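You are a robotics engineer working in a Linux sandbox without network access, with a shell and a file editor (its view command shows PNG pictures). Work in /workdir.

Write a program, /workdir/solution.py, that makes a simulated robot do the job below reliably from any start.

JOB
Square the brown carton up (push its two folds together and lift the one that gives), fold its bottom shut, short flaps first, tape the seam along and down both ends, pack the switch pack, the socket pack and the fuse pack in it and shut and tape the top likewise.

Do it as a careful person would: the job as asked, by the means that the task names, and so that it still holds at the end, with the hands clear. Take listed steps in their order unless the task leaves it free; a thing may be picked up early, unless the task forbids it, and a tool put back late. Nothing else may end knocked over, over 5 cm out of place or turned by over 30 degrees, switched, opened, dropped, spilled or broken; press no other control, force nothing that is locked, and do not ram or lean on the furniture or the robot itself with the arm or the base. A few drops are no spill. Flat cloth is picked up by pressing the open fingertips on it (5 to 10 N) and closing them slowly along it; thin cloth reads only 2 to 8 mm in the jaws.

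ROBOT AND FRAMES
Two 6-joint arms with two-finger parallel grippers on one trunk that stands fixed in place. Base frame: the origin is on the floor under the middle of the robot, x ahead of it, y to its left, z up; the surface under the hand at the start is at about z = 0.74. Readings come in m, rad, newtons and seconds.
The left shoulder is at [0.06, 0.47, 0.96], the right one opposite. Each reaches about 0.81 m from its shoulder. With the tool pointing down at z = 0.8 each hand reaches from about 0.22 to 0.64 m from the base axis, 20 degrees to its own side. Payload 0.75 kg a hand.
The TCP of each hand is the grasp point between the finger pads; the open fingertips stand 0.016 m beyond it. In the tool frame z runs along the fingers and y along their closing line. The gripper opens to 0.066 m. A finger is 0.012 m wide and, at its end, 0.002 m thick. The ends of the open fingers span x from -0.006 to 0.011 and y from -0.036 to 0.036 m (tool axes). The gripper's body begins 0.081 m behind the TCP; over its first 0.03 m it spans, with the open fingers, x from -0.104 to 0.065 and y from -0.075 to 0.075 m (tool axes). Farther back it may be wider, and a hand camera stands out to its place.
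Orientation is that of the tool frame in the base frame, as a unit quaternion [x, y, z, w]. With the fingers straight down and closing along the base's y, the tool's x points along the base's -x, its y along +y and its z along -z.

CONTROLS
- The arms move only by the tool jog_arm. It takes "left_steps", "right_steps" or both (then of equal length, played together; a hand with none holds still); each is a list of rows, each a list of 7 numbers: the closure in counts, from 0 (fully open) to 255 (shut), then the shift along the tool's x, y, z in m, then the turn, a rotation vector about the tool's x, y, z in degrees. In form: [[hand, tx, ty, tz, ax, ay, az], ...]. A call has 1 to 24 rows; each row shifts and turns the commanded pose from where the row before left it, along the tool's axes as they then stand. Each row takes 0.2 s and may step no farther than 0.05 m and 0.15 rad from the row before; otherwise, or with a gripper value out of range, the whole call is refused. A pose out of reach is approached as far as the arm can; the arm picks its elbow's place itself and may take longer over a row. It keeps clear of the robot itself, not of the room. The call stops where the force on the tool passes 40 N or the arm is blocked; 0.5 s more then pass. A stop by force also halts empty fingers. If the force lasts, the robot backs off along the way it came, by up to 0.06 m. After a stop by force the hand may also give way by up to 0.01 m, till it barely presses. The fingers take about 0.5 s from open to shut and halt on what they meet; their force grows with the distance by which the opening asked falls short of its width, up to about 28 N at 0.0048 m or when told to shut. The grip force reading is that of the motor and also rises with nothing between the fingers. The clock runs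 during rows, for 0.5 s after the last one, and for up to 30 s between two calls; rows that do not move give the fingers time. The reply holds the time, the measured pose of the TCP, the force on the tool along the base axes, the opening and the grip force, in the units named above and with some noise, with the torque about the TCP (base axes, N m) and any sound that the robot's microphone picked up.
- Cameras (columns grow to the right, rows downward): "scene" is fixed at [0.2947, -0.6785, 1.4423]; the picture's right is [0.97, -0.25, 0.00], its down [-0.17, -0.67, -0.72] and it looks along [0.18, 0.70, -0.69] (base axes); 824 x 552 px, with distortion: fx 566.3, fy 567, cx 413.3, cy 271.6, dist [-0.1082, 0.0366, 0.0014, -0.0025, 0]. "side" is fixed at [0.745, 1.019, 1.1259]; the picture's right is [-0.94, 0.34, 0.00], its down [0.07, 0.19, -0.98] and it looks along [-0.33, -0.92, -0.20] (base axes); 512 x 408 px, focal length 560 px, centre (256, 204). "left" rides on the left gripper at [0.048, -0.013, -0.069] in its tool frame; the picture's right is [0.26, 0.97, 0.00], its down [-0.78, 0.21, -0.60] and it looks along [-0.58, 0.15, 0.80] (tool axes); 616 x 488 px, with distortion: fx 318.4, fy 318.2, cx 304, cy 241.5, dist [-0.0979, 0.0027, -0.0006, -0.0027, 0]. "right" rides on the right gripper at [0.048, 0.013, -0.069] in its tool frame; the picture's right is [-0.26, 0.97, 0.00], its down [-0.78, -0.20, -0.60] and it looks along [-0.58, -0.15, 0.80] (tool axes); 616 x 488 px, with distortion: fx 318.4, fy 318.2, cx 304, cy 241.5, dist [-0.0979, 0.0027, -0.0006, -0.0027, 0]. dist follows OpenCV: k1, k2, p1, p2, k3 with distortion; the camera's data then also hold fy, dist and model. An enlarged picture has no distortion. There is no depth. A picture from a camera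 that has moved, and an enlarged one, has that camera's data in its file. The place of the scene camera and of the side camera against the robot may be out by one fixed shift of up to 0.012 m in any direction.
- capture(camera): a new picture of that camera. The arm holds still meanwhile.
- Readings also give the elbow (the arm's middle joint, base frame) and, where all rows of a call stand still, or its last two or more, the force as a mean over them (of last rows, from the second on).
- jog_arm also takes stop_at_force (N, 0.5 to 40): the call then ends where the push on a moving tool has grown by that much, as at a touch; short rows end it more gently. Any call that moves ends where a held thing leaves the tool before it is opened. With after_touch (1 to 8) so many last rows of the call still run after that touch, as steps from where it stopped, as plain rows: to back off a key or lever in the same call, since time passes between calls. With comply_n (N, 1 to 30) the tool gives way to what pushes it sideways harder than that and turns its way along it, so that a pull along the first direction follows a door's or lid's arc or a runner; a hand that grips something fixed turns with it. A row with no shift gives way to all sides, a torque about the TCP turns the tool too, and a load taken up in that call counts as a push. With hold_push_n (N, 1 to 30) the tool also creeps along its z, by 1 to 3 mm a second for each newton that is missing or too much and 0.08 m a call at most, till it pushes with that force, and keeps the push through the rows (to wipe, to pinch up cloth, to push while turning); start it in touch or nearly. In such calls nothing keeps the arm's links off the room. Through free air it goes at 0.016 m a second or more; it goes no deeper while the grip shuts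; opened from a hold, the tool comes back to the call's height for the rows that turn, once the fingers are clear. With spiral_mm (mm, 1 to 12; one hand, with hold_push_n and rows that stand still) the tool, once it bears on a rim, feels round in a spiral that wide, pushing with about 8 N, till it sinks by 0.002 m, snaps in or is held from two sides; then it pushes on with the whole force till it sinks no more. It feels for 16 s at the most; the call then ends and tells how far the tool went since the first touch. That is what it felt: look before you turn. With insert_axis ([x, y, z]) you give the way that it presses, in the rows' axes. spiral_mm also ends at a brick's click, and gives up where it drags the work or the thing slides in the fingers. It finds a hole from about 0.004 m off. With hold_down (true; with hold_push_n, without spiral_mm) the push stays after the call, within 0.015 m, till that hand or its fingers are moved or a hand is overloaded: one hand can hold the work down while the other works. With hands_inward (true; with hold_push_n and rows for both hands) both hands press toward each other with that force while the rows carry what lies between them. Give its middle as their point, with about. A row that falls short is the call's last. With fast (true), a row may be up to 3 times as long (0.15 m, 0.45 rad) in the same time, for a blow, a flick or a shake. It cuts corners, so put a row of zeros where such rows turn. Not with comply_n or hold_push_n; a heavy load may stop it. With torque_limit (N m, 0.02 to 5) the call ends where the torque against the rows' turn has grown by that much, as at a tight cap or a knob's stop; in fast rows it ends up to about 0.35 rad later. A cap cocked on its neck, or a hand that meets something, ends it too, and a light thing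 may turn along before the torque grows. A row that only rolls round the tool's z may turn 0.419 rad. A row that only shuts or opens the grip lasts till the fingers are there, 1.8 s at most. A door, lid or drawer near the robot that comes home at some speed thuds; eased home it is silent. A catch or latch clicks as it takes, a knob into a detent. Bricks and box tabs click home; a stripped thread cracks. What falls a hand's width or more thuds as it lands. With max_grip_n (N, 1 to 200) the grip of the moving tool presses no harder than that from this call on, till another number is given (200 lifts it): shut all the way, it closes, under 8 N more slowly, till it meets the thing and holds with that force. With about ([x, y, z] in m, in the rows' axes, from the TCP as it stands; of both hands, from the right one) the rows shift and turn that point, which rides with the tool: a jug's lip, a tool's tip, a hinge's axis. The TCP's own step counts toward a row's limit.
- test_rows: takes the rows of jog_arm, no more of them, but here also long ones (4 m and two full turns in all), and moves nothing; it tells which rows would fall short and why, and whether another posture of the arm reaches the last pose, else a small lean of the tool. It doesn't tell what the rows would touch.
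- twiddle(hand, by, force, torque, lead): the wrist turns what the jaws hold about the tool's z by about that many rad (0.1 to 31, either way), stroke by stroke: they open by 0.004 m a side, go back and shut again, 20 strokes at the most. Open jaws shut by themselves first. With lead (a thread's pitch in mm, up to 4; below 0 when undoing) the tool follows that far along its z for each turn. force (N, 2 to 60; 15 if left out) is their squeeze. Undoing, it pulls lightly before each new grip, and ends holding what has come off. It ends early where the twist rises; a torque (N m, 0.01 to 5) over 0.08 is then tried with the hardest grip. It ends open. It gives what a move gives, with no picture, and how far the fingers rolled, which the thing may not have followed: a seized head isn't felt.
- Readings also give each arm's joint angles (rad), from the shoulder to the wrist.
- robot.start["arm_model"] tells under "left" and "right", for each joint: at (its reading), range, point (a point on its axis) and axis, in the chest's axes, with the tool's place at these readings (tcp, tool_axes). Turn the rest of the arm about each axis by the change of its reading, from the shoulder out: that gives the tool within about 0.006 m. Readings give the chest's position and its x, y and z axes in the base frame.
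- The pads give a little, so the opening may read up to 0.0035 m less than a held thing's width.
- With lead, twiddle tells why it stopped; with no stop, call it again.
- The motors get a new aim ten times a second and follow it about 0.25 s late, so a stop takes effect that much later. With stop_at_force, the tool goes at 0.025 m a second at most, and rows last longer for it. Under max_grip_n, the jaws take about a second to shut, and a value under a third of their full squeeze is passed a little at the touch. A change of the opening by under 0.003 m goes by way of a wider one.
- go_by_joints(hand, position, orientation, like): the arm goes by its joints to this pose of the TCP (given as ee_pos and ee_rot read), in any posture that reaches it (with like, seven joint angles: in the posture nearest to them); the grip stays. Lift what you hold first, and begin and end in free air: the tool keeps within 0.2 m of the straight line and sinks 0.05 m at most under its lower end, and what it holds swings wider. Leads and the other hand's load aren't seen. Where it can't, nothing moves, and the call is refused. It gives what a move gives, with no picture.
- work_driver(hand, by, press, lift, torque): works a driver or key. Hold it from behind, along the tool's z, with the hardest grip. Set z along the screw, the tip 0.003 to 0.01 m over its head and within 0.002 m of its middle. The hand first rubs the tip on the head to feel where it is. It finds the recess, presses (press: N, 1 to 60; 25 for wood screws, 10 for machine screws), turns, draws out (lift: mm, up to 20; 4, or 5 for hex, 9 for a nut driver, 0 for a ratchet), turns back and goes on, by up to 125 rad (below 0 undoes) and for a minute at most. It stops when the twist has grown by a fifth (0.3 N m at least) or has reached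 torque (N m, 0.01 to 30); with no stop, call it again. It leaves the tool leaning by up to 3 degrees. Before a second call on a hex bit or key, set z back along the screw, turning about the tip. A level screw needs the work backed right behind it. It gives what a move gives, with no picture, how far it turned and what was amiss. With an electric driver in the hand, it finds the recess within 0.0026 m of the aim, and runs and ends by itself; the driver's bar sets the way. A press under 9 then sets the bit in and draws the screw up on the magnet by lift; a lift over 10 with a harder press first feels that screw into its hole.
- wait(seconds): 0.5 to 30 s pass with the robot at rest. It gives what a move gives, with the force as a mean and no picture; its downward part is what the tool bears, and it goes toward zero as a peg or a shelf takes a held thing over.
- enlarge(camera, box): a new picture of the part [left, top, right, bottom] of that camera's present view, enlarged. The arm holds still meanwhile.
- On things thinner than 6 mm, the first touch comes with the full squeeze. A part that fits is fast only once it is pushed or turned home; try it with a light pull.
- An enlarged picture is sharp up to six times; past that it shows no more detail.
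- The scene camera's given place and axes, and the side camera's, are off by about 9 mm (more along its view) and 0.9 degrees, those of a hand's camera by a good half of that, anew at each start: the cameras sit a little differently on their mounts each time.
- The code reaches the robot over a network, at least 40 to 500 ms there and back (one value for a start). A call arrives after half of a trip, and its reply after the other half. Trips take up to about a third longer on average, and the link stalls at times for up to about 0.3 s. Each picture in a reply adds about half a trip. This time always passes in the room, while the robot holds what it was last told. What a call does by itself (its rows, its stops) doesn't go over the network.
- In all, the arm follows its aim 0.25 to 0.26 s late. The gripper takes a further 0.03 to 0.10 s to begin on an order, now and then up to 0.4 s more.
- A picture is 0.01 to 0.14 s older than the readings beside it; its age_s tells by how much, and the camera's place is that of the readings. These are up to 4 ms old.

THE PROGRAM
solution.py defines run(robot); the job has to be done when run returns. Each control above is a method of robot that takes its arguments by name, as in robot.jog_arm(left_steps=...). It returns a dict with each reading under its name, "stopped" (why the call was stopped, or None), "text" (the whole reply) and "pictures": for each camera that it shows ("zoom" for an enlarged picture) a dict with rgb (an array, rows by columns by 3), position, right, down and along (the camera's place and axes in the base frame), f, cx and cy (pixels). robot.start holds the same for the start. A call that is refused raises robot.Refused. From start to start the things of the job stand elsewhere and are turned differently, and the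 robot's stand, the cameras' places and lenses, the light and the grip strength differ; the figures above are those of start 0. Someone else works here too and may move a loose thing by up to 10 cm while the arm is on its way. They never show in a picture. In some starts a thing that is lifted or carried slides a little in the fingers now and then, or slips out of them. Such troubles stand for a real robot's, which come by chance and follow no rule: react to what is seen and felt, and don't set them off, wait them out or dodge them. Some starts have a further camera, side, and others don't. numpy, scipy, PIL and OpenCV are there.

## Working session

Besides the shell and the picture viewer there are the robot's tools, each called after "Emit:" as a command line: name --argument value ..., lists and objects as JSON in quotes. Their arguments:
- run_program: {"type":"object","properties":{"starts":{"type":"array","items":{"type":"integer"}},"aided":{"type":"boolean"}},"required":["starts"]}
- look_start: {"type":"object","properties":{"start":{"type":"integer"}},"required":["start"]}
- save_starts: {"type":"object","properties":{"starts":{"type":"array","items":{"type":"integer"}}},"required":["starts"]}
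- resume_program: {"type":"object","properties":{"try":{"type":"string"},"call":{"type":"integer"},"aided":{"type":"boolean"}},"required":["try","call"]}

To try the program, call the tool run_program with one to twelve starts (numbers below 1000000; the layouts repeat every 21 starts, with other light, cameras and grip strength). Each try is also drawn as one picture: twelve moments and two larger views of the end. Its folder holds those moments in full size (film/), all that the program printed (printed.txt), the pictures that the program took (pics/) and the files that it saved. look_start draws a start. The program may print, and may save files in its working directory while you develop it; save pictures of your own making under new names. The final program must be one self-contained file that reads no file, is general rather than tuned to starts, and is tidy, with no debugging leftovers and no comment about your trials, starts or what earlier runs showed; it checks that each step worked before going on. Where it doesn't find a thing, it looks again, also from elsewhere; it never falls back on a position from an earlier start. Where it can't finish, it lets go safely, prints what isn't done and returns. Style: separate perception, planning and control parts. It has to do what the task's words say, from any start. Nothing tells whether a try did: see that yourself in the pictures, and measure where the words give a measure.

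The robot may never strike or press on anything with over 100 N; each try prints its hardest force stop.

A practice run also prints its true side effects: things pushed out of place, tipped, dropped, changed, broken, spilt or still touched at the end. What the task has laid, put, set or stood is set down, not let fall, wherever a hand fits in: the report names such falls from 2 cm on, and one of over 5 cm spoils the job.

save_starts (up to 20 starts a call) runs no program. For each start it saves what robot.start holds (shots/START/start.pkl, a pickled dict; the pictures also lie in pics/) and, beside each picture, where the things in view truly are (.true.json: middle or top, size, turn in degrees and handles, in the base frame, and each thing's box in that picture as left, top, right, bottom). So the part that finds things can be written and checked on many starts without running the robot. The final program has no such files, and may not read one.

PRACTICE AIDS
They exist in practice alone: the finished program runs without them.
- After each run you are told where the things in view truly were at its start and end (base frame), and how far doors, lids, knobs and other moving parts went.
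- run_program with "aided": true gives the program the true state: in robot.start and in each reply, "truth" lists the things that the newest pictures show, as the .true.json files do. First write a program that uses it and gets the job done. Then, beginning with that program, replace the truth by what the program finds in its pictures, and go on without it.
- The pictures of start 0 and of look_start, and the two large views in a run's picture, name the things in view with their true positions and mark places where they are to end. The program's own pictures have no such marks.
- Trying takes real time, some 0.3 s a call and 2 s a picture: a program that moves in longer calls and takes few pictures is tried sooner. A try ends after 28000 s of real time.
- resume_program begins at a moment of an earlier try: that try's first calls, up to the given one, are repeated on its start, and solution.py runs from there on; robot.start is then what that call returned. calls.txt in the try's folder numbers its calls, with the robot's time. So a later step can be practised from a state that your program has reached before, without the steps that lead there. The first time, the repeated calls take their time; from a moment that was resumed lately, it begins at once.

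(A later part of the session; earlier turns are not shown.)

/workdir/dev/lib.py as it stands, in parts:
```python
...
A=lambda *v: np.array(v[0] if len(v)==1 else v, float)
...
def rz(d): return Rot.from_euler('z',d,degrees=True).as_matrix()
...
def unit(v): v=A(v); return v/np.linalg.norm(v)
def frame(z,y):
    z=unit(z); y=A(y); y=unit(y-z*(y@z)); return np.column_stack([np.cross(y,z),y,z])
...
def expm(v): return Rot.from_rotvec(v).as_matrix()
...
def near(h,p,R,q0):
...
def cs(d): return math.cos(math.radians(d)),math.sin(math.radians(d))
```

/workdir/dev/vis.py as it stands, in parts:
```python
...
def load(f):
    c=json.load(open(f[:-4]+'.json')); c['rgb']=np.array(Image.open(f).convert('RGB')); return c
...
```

View /workdir/v/a.png

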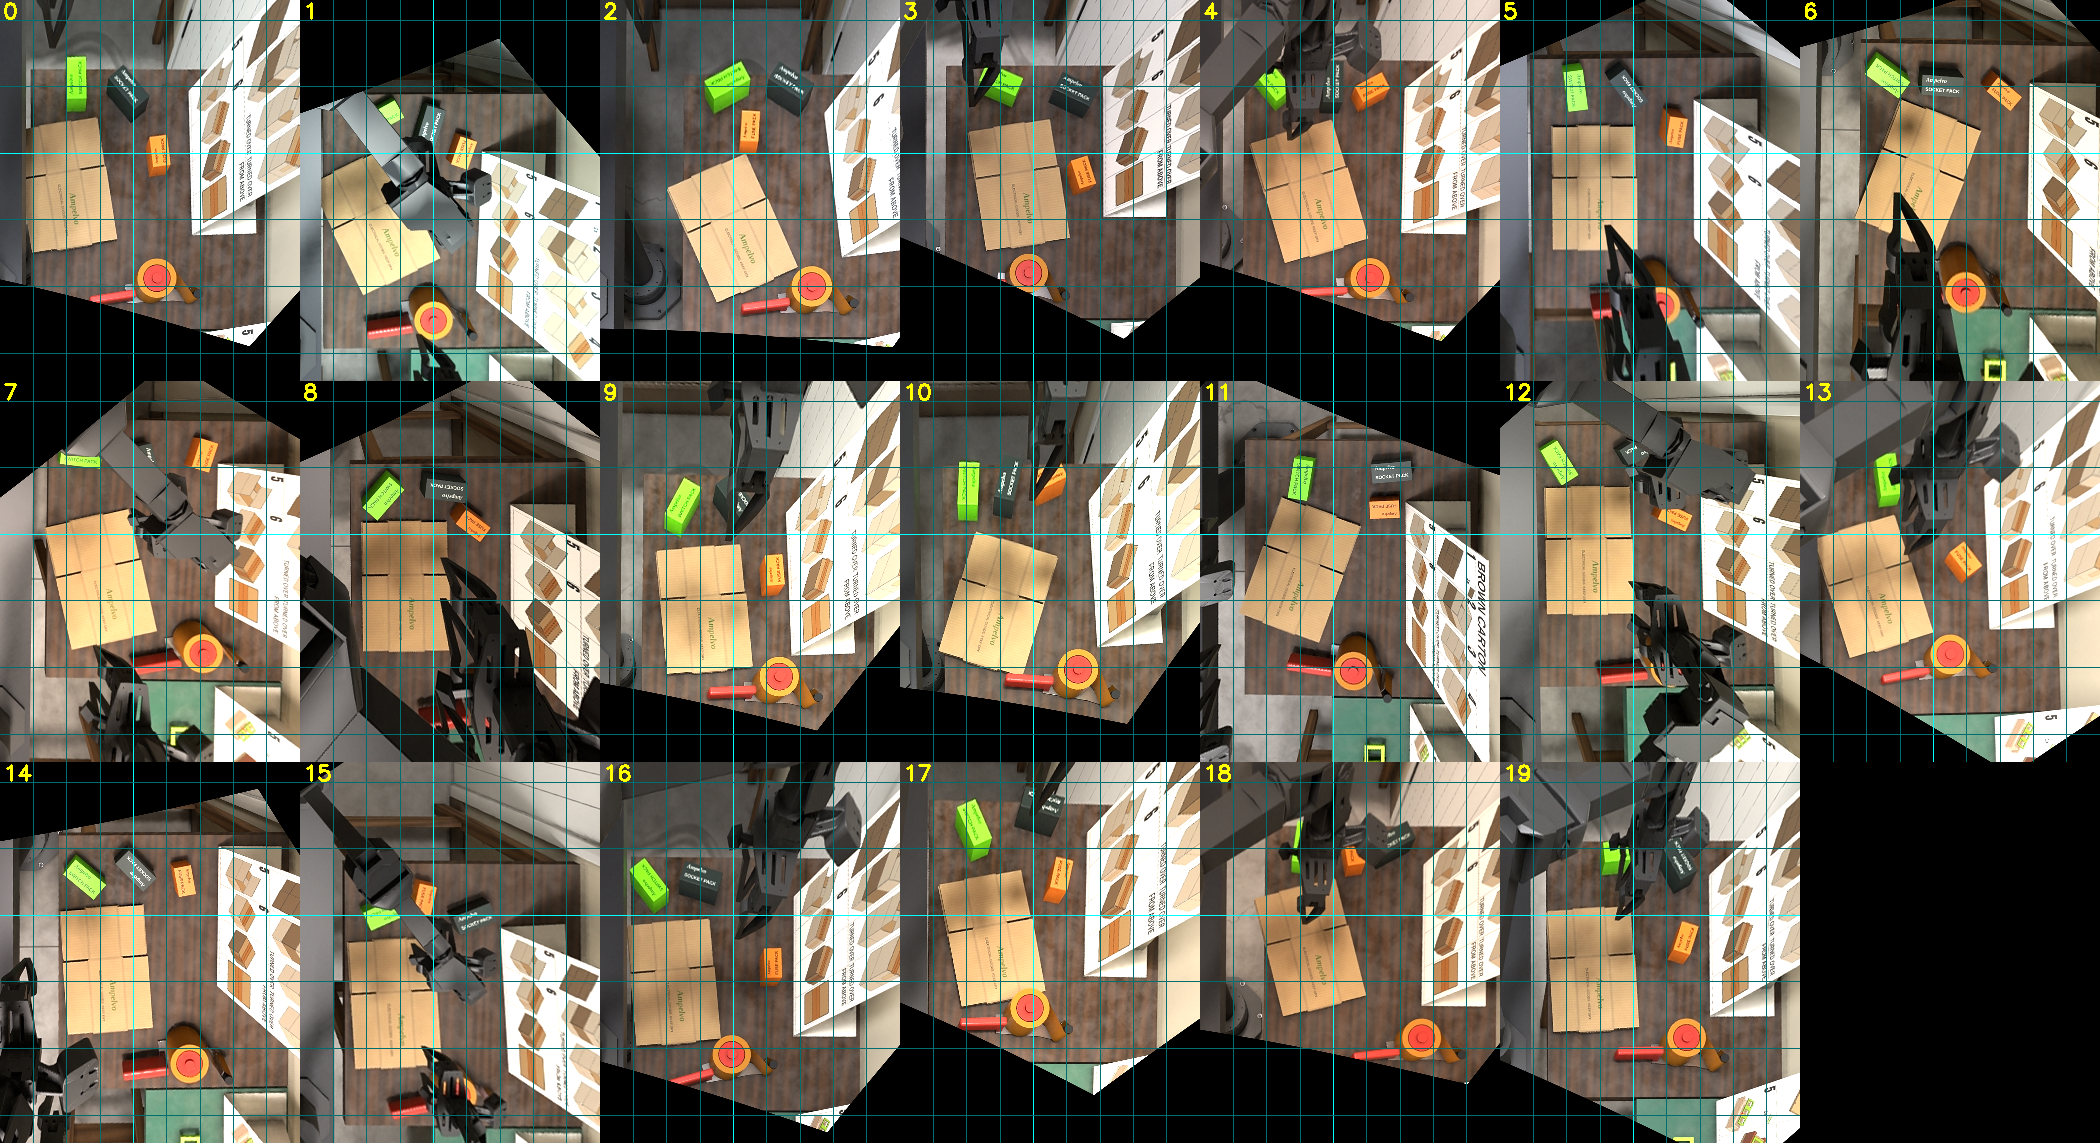

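```bash
cd /workdir; ls; ls dev runs
```

```text
__pycache__
dev
pics
runs
shots
solution.py
start0
v
dev:
an1.py
an2.py
e1.py
e2.py
e3.py
e4.py
e5.py
e6.py
e7.py
e8.py
e9.py
gunview.py
lay.py
lib.py
mk.sh
mont.py
tab.py
vis.py

runs:
002_start6
003_start3
004_start3
005_start0
006_start14
007_start14
008_start14
009_start14
010_start14
011_start14
012_start14
013_start5
014_start19
014_start8
015_start19
016_start19
017_start19
018_start19
019_start3
020_start3
021_start3
022_start3
023_start3
024_start3
```

```bash
cd /workdir; cat dev/lib.py; cat dev/mk.sh; cat dev/mont.py
```

```text
import numpy as np, math, pickle
from scipy.spatial.transform import Rotation as Rot
np.set_printoptions(precision=4, suppress=True, linewidth=160)
A=lambda *v: np.array(v[0] if len(v)==1 else v, float)
def rx(d): return Rot.from_euler('x',d,degrees=True).as_matrix()
def ry(d): return Rot.from_euler('y',d,degrees=True).as_matrix()
def rz(d): return Rot.from_euler('z',d,degrees=True).as_matrix()
DOWN=np.diag([-1.,1.,-1.])
def unit(v): v=A(v); return v/np.linalg.norm(v)
def frame(z,y):
    z=unit(z); y=A(y); y=unit(y-z*(y@z)); return np.column_stack([np.cross(y,z),y,z])
def rotvec(R): return Rot.from_matrix(R).as_rotvec()
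def expm(v): return Rot.from_rotvec(v).as_matrix()
H=('left','right')
LAG=A(.005,.0095,.0075,.002,.002,.0035)
def near(h,p,R,q0):
    best=None
    for f in (False,True):
        q=ik(h,p,R,f)
        if q is None: return None
        ok=((q>LIM[:,0]+.02)&(q<LIM[:,1]-.02)).all()
        c=np.abs(q-q0).sum()+(0 if ok else 3)
        if best is None or c<best[0]: best=(c,q,ok)
    return best[1:] 
class Rig:
    def __init__(s,robot):
        s.r=robot; s.last=robot.start; s.truth={}; s.note(robot.start)
        s.cmd={}; s.aim={}; s.sgn={h:np.zeros(6) for h in H}; s.bias={}
        for h in H: s.sync(h)
        s.grip={h:255 if s.last[h+'_finger_force']>10 else int(round(255*(1-min(1,s.last[h+'_grip_width']/0.066)))) for h in H}
        s.n=0
    def sync(s,h):
        s.cmd[h]=s.pose(h); s.aim[h]=s.pose(h); s.bias[h]=(np.zeros(3),np.eye(3))
    def note(s,r):
        if 'left_ee_pos' in r: s.last=r
        t=r.get('truth')
        if t:
            for x in (t['things'] if isinstance(t,dict) else t): s.truth[x['name'].replace('brown carton ','')]=x
    def pose(s,h): return A(s.last[h+'_ee_pos']),Rot.from_quat(s.last[h+'_ee_rot']).as_matrix()
    def force(s,h): return A(s.last[h+'_contact_force'])
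    def path(s,way,step=0.03,turn=0.12,hold=0,free=False,**kw):
        """way: {hand:[(p,R,grip)...]} equal lengths. free: end is in free air -> learn bias"""
        aims={h:[] for h in way}
        cur={h:s.aim[h]+(s.grip[h],) for h in way}
        for k in range(len(next(iter(way.values())))):
            n=1; tg={}
            for h in way:
                w=way[h][k]; p0,R0,g0=cur[h]
                p=p0 if w[0] is None else A(w[0]); R=R0 if len(w)<2 or w[1] is None else w[1]; g=g0 if len(w)<3 or w[2] is None else w[2]
                tg[h]=(p,R,g)
                n=max(n,math.ceil(np.linalg.norm(p-p0)/step-1e-9),math.ceil(np.linalg.norm(rotvec(R0.T@R))/turn-1e-9))
            for h in way:
                p0,R0,g0=cur[h]; p,R,g=tg[h]; rv=rotvec(R0.T@R)
                for i in range(1,n+1): aims[h].append((p0+(p-p0)*i/n,R0@expm(rv*i/n),g))
                cur[h]=tg[h]
        rows={}; cmds={}; sg={}
        for h in way:
            aims[h]+=[aims[h][-1]]*hold
            q0=joints(s.last,h); qa=near(h,*s.aim[h],q0); q0=q0 if qa is None else qa[0]
            sn=s.sgn[h].copy(); pc,Rc=s.cmd[h]; rows[h]=[]; cmds[h]=[]; sg[h]=[]; warned=False
            for p,R,g in aims[h]:
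                qa=near(h,p,R,q0)
                if qa is None or not qa[1]:
                    if not warned: print('  UNREACH',h,p,qa)
                    warned=True; p1,R1=p,R
                else:
                    q=qa[0]; sn=np.clip(sn+(q-q0)/.0007,-1,1); q0=q
                    p1,R1=fk(h,q+LAG*sn)[:2]
                p1=p1-s.bias[h][0]; R1=s.bias[h][1].T@R1
                rows[h].append([int(g)]+list(map(float,Rc.T@(p1-pc)))+list(map(float,np.degrees(rotvec(Rc.T@R1)))))
                pc,Rc=p1,R1; cmds[h].append((pc,Rc)); sg[h].append(sn)
        N=len(next(iter(rows.values())))
        for a in range(0,N,24):
            r=s.r.jog_arm(**{h+'_steps':rows[h][a:a+24] for h in way},**kw); s.note(r); s.n+=1
            i=min(N,a+24)-1
            for h in way:
                s.cmd[h]=cmds[h][i]; s.aim[h]=aims[h][i][:2]; s.grip[h]=aims[h][i][2]; s.sgn[h]=sg[h][i]
            if r['stopped']:
                print('  STOP',r['stopped'])
                for h in way: s.sync(h)
                return r
        for h in way:
            if free or 'hold_push_n' in kw or 'comply_n' in kw:
                p,R=s.pose(h); e=p-s.aim[h][0]
                if not free: s.sync(h)
                elif np.linalg.norm(e)>.025: print('  SHORT',h,e); s.sync(h)
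                else: s.bias[h]=(s.bias[h][0]+e,R@s.aim[h][1].T@s.bias[h][1])
        return r
    def jump(s,h,p,R,flip=False):
        q=ik(h,p,R,flip)
        r=s.r.go_by_joints(hand=h,position=list(map(float,p)),orientation=list(map(float,Rot.from_matrix(R).as_quat())),like=list(map(float,np.insert(q,2,0)))); s.note(r); s.n+=1
        if r['stopped']: print('  STOP',r['stopped']); s.sync(h)
        else: s.cmd[h]=(A(p),R); s.aim[h]=(A(p),R); s.bias[h]=(np.zeros(3),np.eye(3))
        if np.abs(joints(r,h)-q).max()>.2: print('  posture',joints(r,h),q)
    def jmove(s,h,p,R,flip=False,**kw):
        q1=ik(h,p,R,flip); q0=near(h,*s.aim[h],joints(s.last,h))[0]; n=max(1,int(np.abs(q1-q0).max()/.06))
        s.path({h:[fk(h,q0+(q1-q0)*(i+1)/n)[:2] for i in range(n)]},**kw)
        if np.abs(joints(s.last,h)-q1).max()>.2: print('  posture',joints(s.last,h),q1)
    def gun(s):
        t=s.truth['red tape gun']; return f"gun c{t['centre']} h{t.get('handles')} yaw{t.get('yaw')} tilt{t['tilt']}"
    def go(s,h,p=None,R=None,g=None,**kw): return s.path({h:[(p,R,g)]},**kw)
    def both(s,l,r,**kw): return s.path({'left':[l],'right':[r]},**kw)
    def show(s,h,tag=''):
        p,R=s.pose(h); pc,Rc=s.aim[h]
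        print(f"[{s.n}] {tag} {h[0]} p{p} e{np.round((p-pc)*1000,1)} er{np.round(np.degrees(rotvec(R@Rc.T)),1)} F{s.force(h)} w{s.last[h+'_grip_width']} g{s.last[h+'_finger_force']}")
    def cap(s,c):
        r=s.r.capture(camera=c); s.note(r); s.n+=1; return r['pictures'][c]
    def zoom(s,c,box):
        r=s.r.enlarge(camera=c,box=[int(b) for b in box]); s.note(r); s.n+=1; return r['pictures']['zoom']
    def zoom_at(s,c,P,half):
        cam=s.r.start['pictures'][c] if c in s.r.start.get('pictures',{}) else s.cap(c)
        d=A(P)-cam['position']; z=d@cam['along']; u=cam['cx']+cam['f']*(d@cam['right'])/z; v=cam['cy']+cam['f']*(d@cam['down'])/z
        hh,ww=cam['rgb'].shape[:2]; a=half*cam['f']/z; b=a*hh/ww
        return s.zoom(c,[max(0,u-a),max(0,v-b),min(ww,u+a),min(hh,v+b)])
    def angles(s):
        return ' '.join(f"{''.join(w[0] for w in k.split())}={v['now']:.0f}" for k,v in sorted(s.truth.items()) if 'now' in v and k not in('back wall','left wall') and abs(v['now'])>.6)
    def carton(s):
        t=s.truth['brown carton']; return f"c{t['centre']} yaw{t.get('yaw')} tilt{t['tilt']} "+s.angles()
LIM=np.array([[-3.054,3.054],[-1.815,1.2217],[0.035,3.107],[-3.054,3.054],[-1.8326,2.199],[-3.054,3.054]])
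L1=math.hypot(.3,.06); OFF=math.atan2(.06,.3); L2=0.3; L3=0.2
def shoulder(h): return A(0.06,0.47 if h=='left' else -0.47,0.96)
def _r(ax,a): return Rot.from_euler(ax,a).as_matrix()
def fk(h,q):
    az=-q[0] if h=='left' else q[0]
    R=_r('z',az); e=shoulder(h)+R@_r('y',q[1]+OFF)@A(0,0,L1)
    R=R@_r('y',q[1]+q[2]); w=e+R@A(0,0,L2)
    sg=-1 if h=='left' else 1
    R=R@_r('z',sg*q[3])@_r('y',q[4])@_r('z',sg*q[5])
    return w+R[:,2]*L3,R,e,w
def ik(h,p,R,flip=False):
    w=A(p)-R[:,2]*L3-shoulder(h); az=math.atan2(w[1],w[0]); r=math.hypot(w[0],w[1]); d=np.linalg.norm(w)
    c=(d*d-L1*L1-L2*L2)/(2*L1*L2)
    if abs(c)>1: return None
    b=math.acos(c); a=math.atan2(r,w[2])-math.atan2(L2*math.sin(b),L1+L2*c)
    M=(_r('z',az)@_r('y',a+b)).T@R
    q5=math.acos(np.clip(M[2,2],-1,1)); q4=math.atan2(M[1,2],M[0,2]); q6=math.atan2(M[2,1],-M[2,0])
    if flip: q5=-q5; q4=(q4+2*math.pi)%(2*math.pi)-math.pi; q6=(q6+2*math.pi)%(2*math.pi)-math.pi
    sg=-1 if h=='left' else 1
    return A(sg*az,a-OFF,b+OFF,sg*q4,q5,sg*q6)
def joints(r,h): return np.delete(A(r[h+'_joint angles']),2)
Z=A(0,0,1)
def cs(d): return math.cos(math.radians(d)),math.sin(math.radians(d))
#!/bin/bash
cd /workdir; cat dev/lib.py "$@" > solution.py; python3 -m py_compile solution.py
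import sys,glob
from PIL import Image, ImageDraw
# mont.py run pattern cols width [start:end]
run=sorted(glob.glob(f'/workdir/runs/{sys.argv[1]}*'))[-1] if sys.argv[1]!='last' else sorted(glob.glob('/workdir/runs/*'),key=lambda s:int(s.split('/')[-1].split('_')[0]))[-1]
fs=sorted(sum([glob.glob(f'{run}/pics/*{p}*.png') for p in sys.argv[2].split(',')],[]))
cols=int(sys.argv[3]); w=int(sys.argv[4])
if len(sys.argv)>5:
    if ':' in sys.argv[5]: fs=fs[slice(*[int(x) if x else None for x in sys.argv[5].split(':')])]
    else: fs=[fs[int(i)] for i in sys.argv[5].split(',')]
ims=[Image.open(f) for f in fs]
ims=[i.resize((w,int(i.height*w/i.width)),Image.LANCZOS) for i in ims]
h=max(i.height for i in ims)
out=Image.new('RGB',(w*cols,h*((len(ims)+cols-1)//cols)))
for k,(i,f) in enumerate(zip(ims,fs)):
    ImageDraw.Draw(i).text((3,3),f.split('/')[-1][:-4],fill=(255,255,0)); out.paste(i,((k%cols)*w,(k//cols)*h))
out.save('/workdir/v/a.png'); print(run,len(fs),out.size)
```

```bash
cd /workdir; for f in e6 e7 e8 e9; do echo "## $f"; cat dev/$f.py; done; cat dev/vis.py; cat dev/lay.py; python3 dev/lay.py
```

```text
## e6
def run(robot):
    g=Rig(robot)
    def tool(inward,tilt,sgn):
        co,si=cs(tilt); return frame(-Z*co+inward*si,sgn*inward)
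    def tip(P,R): return P-R@A(0.002,0,0.016)
    W=lambda: g.truth['right wall']['now']
    tl=tr=30; hl=0.002; hr=0.007
    t=g.truth['brown carton']; c=A(t['centre']); c[2]=0.74; u=rz(t['yaw'])@A(1,0,0)
    Lf=c-0.11*u; Rf=c+0.26*u; gr=255; K=c+0.11*u
    RL=tool(u,tl,-1); RR=tool(-u,tr,1)
    g.both((tip(Lf-0.02*u+0.04*Z,RL),RL,gr),(tip(Rf+0.02*u+0.04*Z,RR),RR,gr),free=True)
    g.both((tip(Lf-0.02*u+0.02*Z,RL),RL,gr),(tip(Rf+0.02*u+0.02*Z,RR),RR,gr),free=True); g.show('left'); g.show('right')
    g.both((tip(Lf-0.02*u-0.008*Z,RL),RL),(tip(Rf+0.02*u-0.008*Z,RR),RR),step=0.006)
    dl,dr=[(g.pose(h)[0]-g.aim[h][0])*Z-0.008*Z for h in H]
    z0={h:g.pose(h)[0][2] for h in H}
    dl=dl+hl*Z; dr=dr+hr*Z
    for k,(a,th,tl) in enumerate(((-.012,2,30),(0.004,2,30),(0.012,2,30),(0.02,4,30),(0.026,6,30),(0.028,9,30),(0.028,13,30),(.024,18,30),(.02,25,33),(.015,35,37),(.012,50,42),(.01,70,47),(.01,90,50),(.01,105,55),(.01,90,55),(.01,75,55),(.01,60,55),(.0,45,55),(-.02,30,55))):
        co,si=cs(th); P=K+0.15*co*u+(0.15*si-0.0052)*Z; d=unit(Lf-P); RL=tool(u,tl,-1)
        g.both((tip(Lf+a*u+dl,RL),RL),(tip(P+a*d+dr,RR),RR),step=0.006)
        print(th,g.carton(),g.force('left'),g.force('right'),[np.round((g.pose(h)[0]-g.aim[h][0])*1000) for h in H])
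        if th in (25,70,105): g.zoom_at('side',c+0.05*Z,0.25)
        if g.last['stopped']: break
    g.both((tip(Lf-0.04*u+.02*Z,RL),RL),(tip(Rf+0.03*u+0.12*Z,RR),RR)); print(g.carton())
    robot.wait(seconds=10);g.zoom_at('side',c+0.05*Z,0.25); print(g.carton())
## e7
def run(robot):
    g=Rig(robot); print(g.carton())
    t=g.truth['brown carton']; c=A(t['centre']); c[2]=0.74; u=rz(t['yaw'])@A(1,0,0); v=np.cross(Z,u)
    pl,RL=g.pose('left'); pr,RR=g.pose('right')
    g.both((pl,RL),(pr-0.01*Z-0.006*u,RR),step=.005); print(g.carton())
    g.both((pl-0.04*u,RL),(pr-0.02*Z-0.012*u,RR),step=.008); print(g.carton())
    g.path({'left':[(pl-0.08*u+0.01*Z,RL),(pl-0.12*u+0.15*Z,RL)]}); print(g.carton())
    for k in range(5):
        g.go('right',pr-(0.04+0.02*k)*Z-0.012*u,step=.005); print(g.carton(),g.force('right'))
    g.zoom_at('side',c+0.05*Z,0.25)
    for k in range(5):
        g.go('right',pr-(0.09-0.035*k)*Z-0.012*u,step=.005); print(g.carton(),g.force('right'))
    g.note(robot.wait(seconds=20)); print(g.carton())
    g.zoom_at('side',c+0.05*Z,0.25)
## e8
def run(robot):
    g=Rig(robot)
    g.both(([0.2,0.2,1.2],DOWN),([0.33,-0.36,0.95],DOWN),free=True)
    g.cap('right')
    G=g.truth['red tape gun']; T=ry(-33)@DOWN
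    Rg=rz(G['yaw']); hp=A(G['handles'][0]); gp=hp+Rg@A(0.045,0,-0.007); R=Rg@T
    g.jmove('right',gp+0.12*Z,R,flip=True)
    g.go('right',gp+0.04*Z,R,free=True); g.go('right',gp,R,step=.008); g.show('right'); print(g.gun())
    g.go('right',g=255); g.show('right','grip'); print(g.gun())
    g.go('right',gp+0.18*Z,R,step=.015,hold=2); g.show('right','lift'); print(g.gun())
    g.zoom_at('side',gp+0.18*Z+Rg@A(0.04,0,0),0.17)
    P=A(0.36,-0.15,0.98)
    g.jmove('right',P,rz(30)@ry(20)@rx(90)@T); g.show('right','up'); print(g.gun(),joints(g.last,'right')); g.cap('right')
    for az in (30,75,-15):
        Gm=rz(az)@ry(20)@rx(90)
        g.go('right',P,Gm@T,turn=.08); print(g.gun())
        if az==-15: g.zoom_at('side',P+Gm@A(0.05,0,0),0.19)
        g.zoom_at('side',P+Gm@A(0.185,-0.025,0),0.07); g.zoom_at('scene',P+Gm@A(0.185,-0.025,0),0.07)
## e9
def gunpose(g):
    t=g.truth['red tape gun']; c=A(t['centre']); d=unit(c-A(t['handles'][0]))
    gz=unit(np.cross(d,Z)); Gd=np.column_stack([d,np.cross(gz,d),gz]); G=Gd@rz(-10.5)
    return c+G@A(.141,-.05,0),G
def run(robot):
    g=Rig(robot); T=ry(-33)@DOWN
    def st(tag):
        ro,G=gunpose(g); print(tag,'roller',ro,'pitch %.0f'%np.degrees(np.arcsin(-G[2,0])),g.truth['red tape gun']['tilt'],g.force('right'),g.last['right_grip_width'],[k for k in g.truth if 'tape' in k and 'gun' not in k])
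    RL=frame(-Z+0.35*A(0.6,-.8,0),A(0,1,0))
    def put(P,pit,**kw):
        Gm=rz(3)@ry(pit)@rx(90); g.go('right',P-Gm@A(.19,-.033,0),Gm@T,**kw)
    P=A(0.46,0.02,0.80); put(P,60,free=True); st('above')
    ro,G=gunpose(g); off=P-ro; off[2]=0
    for z in (.77,.75,.735,.72):
        P[2]=z; put(P+off,60,step=.004); st(z)
    g.zoom_at('side',P+.03*Z,0.08)
    d=-rz(9)@A(1,0,0)
    for s in (0.03,0.07,0.13):
        put(P+off+s*d,60,step=.008); st(s)
    P=P+off+s*d; P[2]=.765
    g.zoom_at('side',P-0.05*d,0.13)
    put(P+0.03*Z+0.01*d,60,step=.008); st('up'); g.zoom_at('side',P-0.03*d,0.13)
    print(g.last['text'][-200:])
import numpy as np, json, cv2
from PIL import Image
def load(f):
    c=json.load(open(f[:-4]+'.json')); c['rgb']=np.array(Image.open(f).convert('RGB')); return c
def project(c,P):
    P=np.asarray(P,float); d=P-np.array(c['position']); z=d@np.array(c['along']); x=d@np.array(c['right'])/z; y=d@np.array(c['down'])/z
    k1,k2,p1,p2,k3=c.get('dist',[0]*5); r=x*x+y*y; s=1+k1*r+k2*r*r+k3*r**3
    xd=x*s+2*p1*x*y+p2*(r+2*x*x); yd=y*s+p1*(r+2*y*y)+2*p2*x*y
    return np.stack([c['cx']+c['f']*xd,c['cy']+c.get('fy',c['f'])*yd],-1)
def ortho(c,x0,x1,y0,y1,z,res):
    X,Y=np.meshgrid(np.arange(x0,x1,res),np.arange(y1,y0,-res))
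    uv=project(c,np.stack([X,Y,np.full_like(X,z)],-1)).astype(np.float32)
    return cv2.remap(c['rgb'],uv[...,0],uv[...,1],cv2.INTER_CUBIC)
import json,glob
for s in range(20):
    T={}
    for f in glob.glob(f'/workdir/shots/{s}/pics/*.true.json'):
        for t in json.load(open(f))['things']: T[t['name']]=t
    o=f'{s:2d} '
    for n in ('brown carton','red tape gun','switch pack','socket pack','fuse pack'):
        t=T.get(n); o+= f"| {t['centre'][0]:.2f} {t['centre'][1]:5.2f} {t['yaw']:5.0f} " if t else '|  --  '
    c=json.load(open(f'/workdir/shots/{s}/pics/000_scene.json'))
    print(o,'cam',[round(x,2) for x in c['position']])
 0 | 0.28 -0.05   -81 |  --  | 0.32  0.16    91 | 0.47  0.13   -50 | 0.56 -0.04    97  cam [0.29, -0.68, 1.44]
 1 | 0.31 -0.13   -64 | 0.46 -0.46     8 | 0.35  0.12    29 | 0.49  0.09    74 | 0.59  0.02  -109  cam [0.15, 0.36, 1.57]
 2 | 0.45 -0.16   -66 |  --  | 0.46  0.16  -152 | 0.64  0.16   -32 | 0.53  0.04    87  cam [0.43, -0.74, 1.41]
 3 | 0.44 -0.02   -81 | 0.43 -0.38    -2 | 0.39  0.20   -23 | 0.61  0.17   -26 | 0.63 -0.07   108  cam [0.21, -0.57, 1.45]
 4 | 0.40 -0.04   -73 |  --  | 0.31  0.19   -50 | 0.48  0.18    89 | 0.60  0.17    28  cam [0.25, -0.54, 1.5]
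 5 | 0.38 -0.03   -90 |  --  | 0.32  0.21   -83 | 0.47  0.21   126 | 0.60  0.09    81  cam [0.18, 0.64, 1.36]
 6 | 0.48  0.03  -111 |  --  | 0.36  0.25   145 | 0.51  0.23    -3 | 0.68  0.21   -39  cam [0.29, 0.64, 1.37]
 7 | 0.37 -0.06   -77 |  --  | 0.32  0.23    -6 | 0.50  0.20   -76 | 0.67  0.23    73  cam [0.08, 0.37, 1.58]
 8 | 0.39 -0.04   -90 |  --  | 0.33  0.15  -132 | 0.50  0.17   172 | 0.58  0.07   143  cam [0.2, 0.58, 1.39]
 9 | 0.41 -0.15   -84 |  --  | 0.35  0.06    62 | 0.50  0.07   126 | 0.61 -0.13    96  cam [0.28, -0.77, 1.36]
10 | 0.42 -0.16  -107 |  --  | 0.31  0.08   -93 | 0.42  0.08    76 | 0.54  0.10  -155  cam [0.31, -0.8, 1.35]
11 | 0.43 -0.03  -110 | 0.54 -0.36    -8 | 0.41  0.17   -99 | 0.68  0.20     5 | 0.66  0.09  -177  cam [0.67, 0.44, 1.53]
12 | 0.34  0.04   -90 | 0.51 -0.35     5 | 0.26  0.23   121 | 0.49  0.26  -150 | 0.58  0.07   154  cam [0.03, 0.4, 1.58]
13 | 0.32 -0.09   -74 |  --  | 0.38  0.13    96 | 0.52  0.13  -124 | 0.59 -0.11   -54  cam [0.16, -0.64, 1.48]
14 | 0.42 -0.09   -86 |  --  | 0.36  0.11   -40 | 0.51  0.14   134 | 0.65  0.11   -80  cam [0.37, 0.51, 1.5]
15 | 0.37 -0.15   -87 | 0.50 -0.47    12 | 0.34  0.05  -156 | 0.60  0.04    21 | 0.46  0.09  -103  cam [-0.18, 0.72, 2.11]
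16 | 0.31 -0.13   -85 | 0.44 -0.47    16 | 0.24  0.07   128 | 0.39  0.08   -18 | 0.60 -0.17    92  cam [0.28, -0.76, 1.44]
17 | 0.36 -0.01   -79 | 0.42 -0.32     2 | 0.31  0.21   -65 | 0.50  0.27   165 | 0.56  0.08  -102  cam [0.16, -0.64, 1.31]
18 | 0.40 -0.02   -75 |  --  | 0.40  0.19    82 | 0.66  0.20    28 | 0.54  0.17   -80  cam [0.33, -0.61, 1.47]
19 | 0.36 -0.09   -87 |  --  | 0.45  0.16  -175 | 0.61  0.13   118 | 0.63 -0.10    72  cam [0.11, -0.94, 1.64]
```

```bash
cd /workdir; ls shots/19 shots/19/pics; python3 -c "
import json,glob
f=glob.glob('shots/19/pics/*scene*.true.json')[0]
print(json.dumps(json.load(open(f)))[:6000])"
```

```text
shots/19:
pics
start.pkl

shots/19/pics:
000_left.json
000_left.png
000_left.true.json
000_right.json
000_right.png
000_right.true.json
000_scene.json
000_scene.png
000_scene.true.json
000_side.json
000_side.png
000_side.true.json
{"time_s": 0.0, "things": [{"name": "brown carton", "centre": [0.363, -0.089, 0.742], "size": [0.22, 0.101, 0.004], "yaw": -87.0, "tilt": 0, "foot_top_z": [0.74, 0.743]}, {"name": "switch pack", "centre": [0.452, 0.159, 0.757], "size": [0.115, 0.056, 0.034], "yaw": -175.0, "tilt": 0, "foot_top_z": [0.74, 0.774], "box": [319, 233, 375, 265]}, {"name": "brown carton inside", "top": [0.318, -0.091, 0.818], "size": [0.208, 0.138], "yaw": -87.0}, {"name": "socket pack", "centre": [0.61, 0.132, 0.759], "size": [0.115, 0.056, 0.038], "yaw": 118.0, "tilt": 0, "foot_top_z": [0.74, 0.778], "box": [399, 210, 451, 254]}, {"name": "fuse pack", "centre": [0.63, -0.096, 0.757], "size": [0.085, 0.05, 0.034], "yaw": 72.0, "tilt": 0, "foot_top_z": [0.74, 0.774], "box": [464, 272, 499, 315]}, {"name": "brown carton back wall", "centre": [0.371, -0.238, 0.751], "moves": "turns", "axis": [-1.0, -0.05, 0.0], "pivot": [0.377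, -0.348, 0.749], "now": 178.0, "shut_open": [90.0, 0.0], "box": [333, 337, 445, 450]}, {"name": "brown carton right wall", "centre": [0.373, -0.274, 0.744], "moves": "turns", "axis": [-1.0, -0.05, 0.0], "pivot": [0.369, -0.199, 0.743], "now": 2.0, "shut_open": [90.0, 0.0], "box": [389, 427, 442, 450]}, {"name": "brown carton back bottom flap", "centre": [0.282, -0.243, 0.751], "handles": [[0.254, -0.28, 0.751]], "moves": "turns", "axis": [0.05, -1.0, 0.0], "pivot": [0.32, -0.241, 0.751], "now": 0.0, "shut_open": [90.0, 0.0], "box": [294, 357, 387, 467]}, {"name": "brown carton back top flap", "centre": [0.46, -0.234, 0.751], "handles": [[0.489, -0.232, 0.751]], "moves": "turns", "axis": [-0.05, 1.0, 0.0], "pivot": [0.422, -0.236, 0.751], "now": 0.0, "shut_open": [90.0, 0.0], "box": [386, 324, 484, 424]}, {"name": "brown carton right bottom flap", "centre": [0.288, -0.278, 0.744], "handles": [[0.257, -0.256, 0.744]], "moves": "turns", "axis": [-0.05, 1.0, -0.03], "pivot": [0.326, -0.276, 0.744], "now": -0.0, "shut_open": [90.0, 0.0], "box": [344, 448, 387, 468]}, {"name": "brown carton right top flap", "centre": [0.458, -0.269, 0.744], "handles": [[0.487, -0.267, 0.744]], "moves": "turns", "axis": [0.05, -1.0, 0.03], "pivot": [0.42, -0.271, 0.744], "now": -0.0, "shut_open": [90.0, 0.0], "box": [445, 408, 481, 424]}, {"name": "brown carton left wall", "centre": [0.361, -0.054, 0.748], "moves": "turns", "axis": [-1.0, -0.05, 0.0], "pivot": [0.365, -0.129, 0.749], "now": 2.0, "shut_open": [90.0, 0.0], "box": [306, 292, 383, 356]}, {"name": "brown carton front bottom flap", "centre": [0.274, -0.094, 0.742], "handles": [[0.242, -0.06, 0.742]], "moves": "turns", "axis": [-0.05, 1.0, 0.0], "pivot": [0.312, -0.091, 0.742], "now": 0.0, "shut_open": [90.0, 0.0], "box": [267, 322,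 333, 403]}, {"name": "brown carton front top flap", "centre": [0.452, -0.084, 0.742], "handles": [[0.481, -0.082, 0.742]], "moves": "turns", "axis": [0.05, -1.0, 0.0], "pivot": [0.413, -0.086, 0.742], "now": 0.0, "shut_open": [90.0, 0.0], "box": [386, 286, 420, 338]}, {"name": "brown carton left bottom flap", "centre": [0.276, -0.058, 0.748], "handles": [[0.248, -0.084, 0.749]], "moves": "turns", "axis": [0.05, -1.0, 0.03], "pivot": [0.314, -0.056, 0.748], "now": 0.0, "shut_open": [90.0, 0.0], "box": [269, 308, 335, 370]}, {"name": "brown carton left top flap", "centre": [0.446, -0.049, 0.748], "handles": [[0.475, -0.047, 0.748]], "moves": "turns", "axis": [-0.05, 1.0, -0.03], "pivot": [0.408, -0.051, 0.748], "now": 0.0, "shut_open": [90.0, 0.0], "box": [352, 283, 419, 337]}]}
```

View /workdir/start0/pics/000_scene.png

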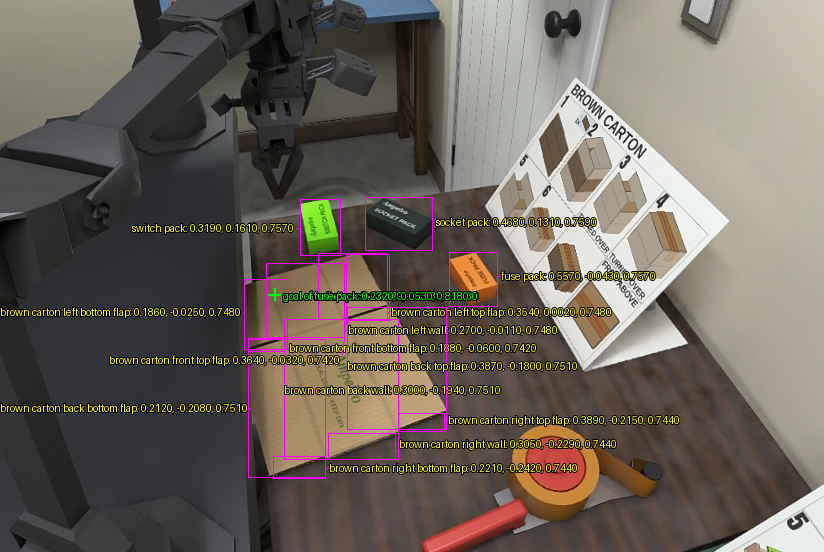

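```bash
cd /workdir; tail -5 runs/018_start19/calls.txt; tail -3 runs/018_start19/printed.txt; ls runs/018_start19 runs/018_start19/pics | head -40
cat >> dev/lib.py <<'EOF'
def boxpose(g):
    """centre of the walls and axes (u, h: bottom->top, w: front->back)"""
    T=g.truth; P=lambda k:A(T[k]['pivot'])
    h=unit(-A(T['right wall']['axis'])); u=-A(T['front bottom flap']['axis']); u=unit(u-h*(u@h)); w=np.cross(u,h)
    co,si=cs(T['right wall']['now'])
    return A(T['brown carton']['centre'])+.075*(co*u+si*w),np.column_stack([u,h,w])
def plan_ok(h,poses,q0,verbose=True):
    out=[]
    for p,R in poses:
        qa=near(h,p,R,q0)
        if qa is None: out.append(None); print('  none',h,p); continue
        q0=qa[0]; out.append(qa)
        if verbose: print('  ',h[0],np.round(np.degrees(q0)),qa[1])
    return out
EOF
cat > dev/t1.py <<'EOF'
exec(open('/workdir/dev/lib.py').read())
def clamp(h,C,B,t1,t2,gap,sy):
    u,hh,w=B.T; n=u if h=='left' else -u
    R=frame(n,sy*w); R=expm(np.cross(n,-w)*math.radians(t1))@expm(np.cross(n,hh)*math.radians(t2))@R
    return C-n*gap+.0345*w-R@A(.002,sy*.0345,.016),R
C=A(.38,-.08,.815); B0=rz(-87); u=B0[:,0]
for h in H:
  for sy in (1,-1):
    print(h,sy, 'x at end', clamp(h,C,expm(-u*math.pi/2)@B0,0,0,.11,sy)[1][:,0])
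    ps=[clamp(h,C+dz*Z,expm(-u*math.radians(f))@B0,t1,t2,.11,sy) for dz,f,t1,t2 in((0,0,30,0),(.12,0,0,0),(.12,45,0,0),(.12,90,0,0),(.05,90,0,30))]
    plan_ok(h,ps,A(.88,.16,1.45,0,1.5,.88))
print(expm(-u*math.pi/2)@B0)
EOF
python3 dev/t1.py
```

```text
33 57.0 s jog_arm
34 59.3 s jog_arm
35 80.1 s wait
36 80.4 s capture
37 80.9 s enlarge
c[0.35, -0.117, 0.742] yaw-85.0 tilt0 ftf=1 ltf=1 rtf=-1 rw=101 [-1.   0.  -5.1]
c[0.35, -0.117, 0.742] yaw-85.0 tilt0 ftf=1 ltf=1 rtf=-1 rw=92 [-0.5 -0.6 -6.2]
c[0.35, -0.117, 0.742] yaw-85.0 tilt0 ftf=1 ltf=1 rtf=-1 rw=92
runs/018_start19:
calls.txt
film
film.png
pics
printed.txt
solution.py

runs/018_start19/pics:
037_side.json
037_side.png
038_zoom.json
038_zoom.png
048_side.json
048_side.png
049_zoom.json
049_zoom.png
left 1 x at end [ 0.  0. -1.]
   l [ 38.  34. 113. 107.  43. 128.] True
   l [ 37.  32. 115. 125.  69. 117.] True
   l [ 37.  31. 114. 124.  69. 163.] True
   l [  37.   31.  114.  124.   69. -152.] True
   l [  40.   28.  109.   99.   40. -130.] True
left -1 x at end [-0. -0.  1.]
   l [ 38.  34. 112. 106.  43. -51.] True
   l [ 36.  32. 114. 124.  69. -62.] True
   l [ 36.  32. 114. 124.  69. -17.] True
   l [ 37.  32. 114. 124.  69.  27.] True
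   l [ 40.  28. 110.  99.  40.  49.] True
right 1 x at end [-0. -0.  1.]
   r [ 13.  30. 121.  82.  59. -56.] True
   r [ 11.  28. 122.  97.  86. -60.] True
   r [ 11.  29. 122.  97.  86. -16.] True
   r [ 11.  29. 122.  97.  86.  29.] True
   r [ 15.  23. 121.  80.  59.  42.] True
right -1 x at end [ 0.  0. -1.]
   r [ 13.  30. 122.  83.  59. 123.] True
   r [ 11.  28. 123.  97.  86. 119.] True
   r [ 11.  28. 122.  97.  86. 164.] True
   r [  11.   28.  122.   97.   86. -150.] True
   r [  16.   22.  121.   80.   59. -137.] True
[[ 0.0523  0.      0.9986]
 [-0.9986  0.      0.0523]
 [-0.     -1.      0.    ]]
```

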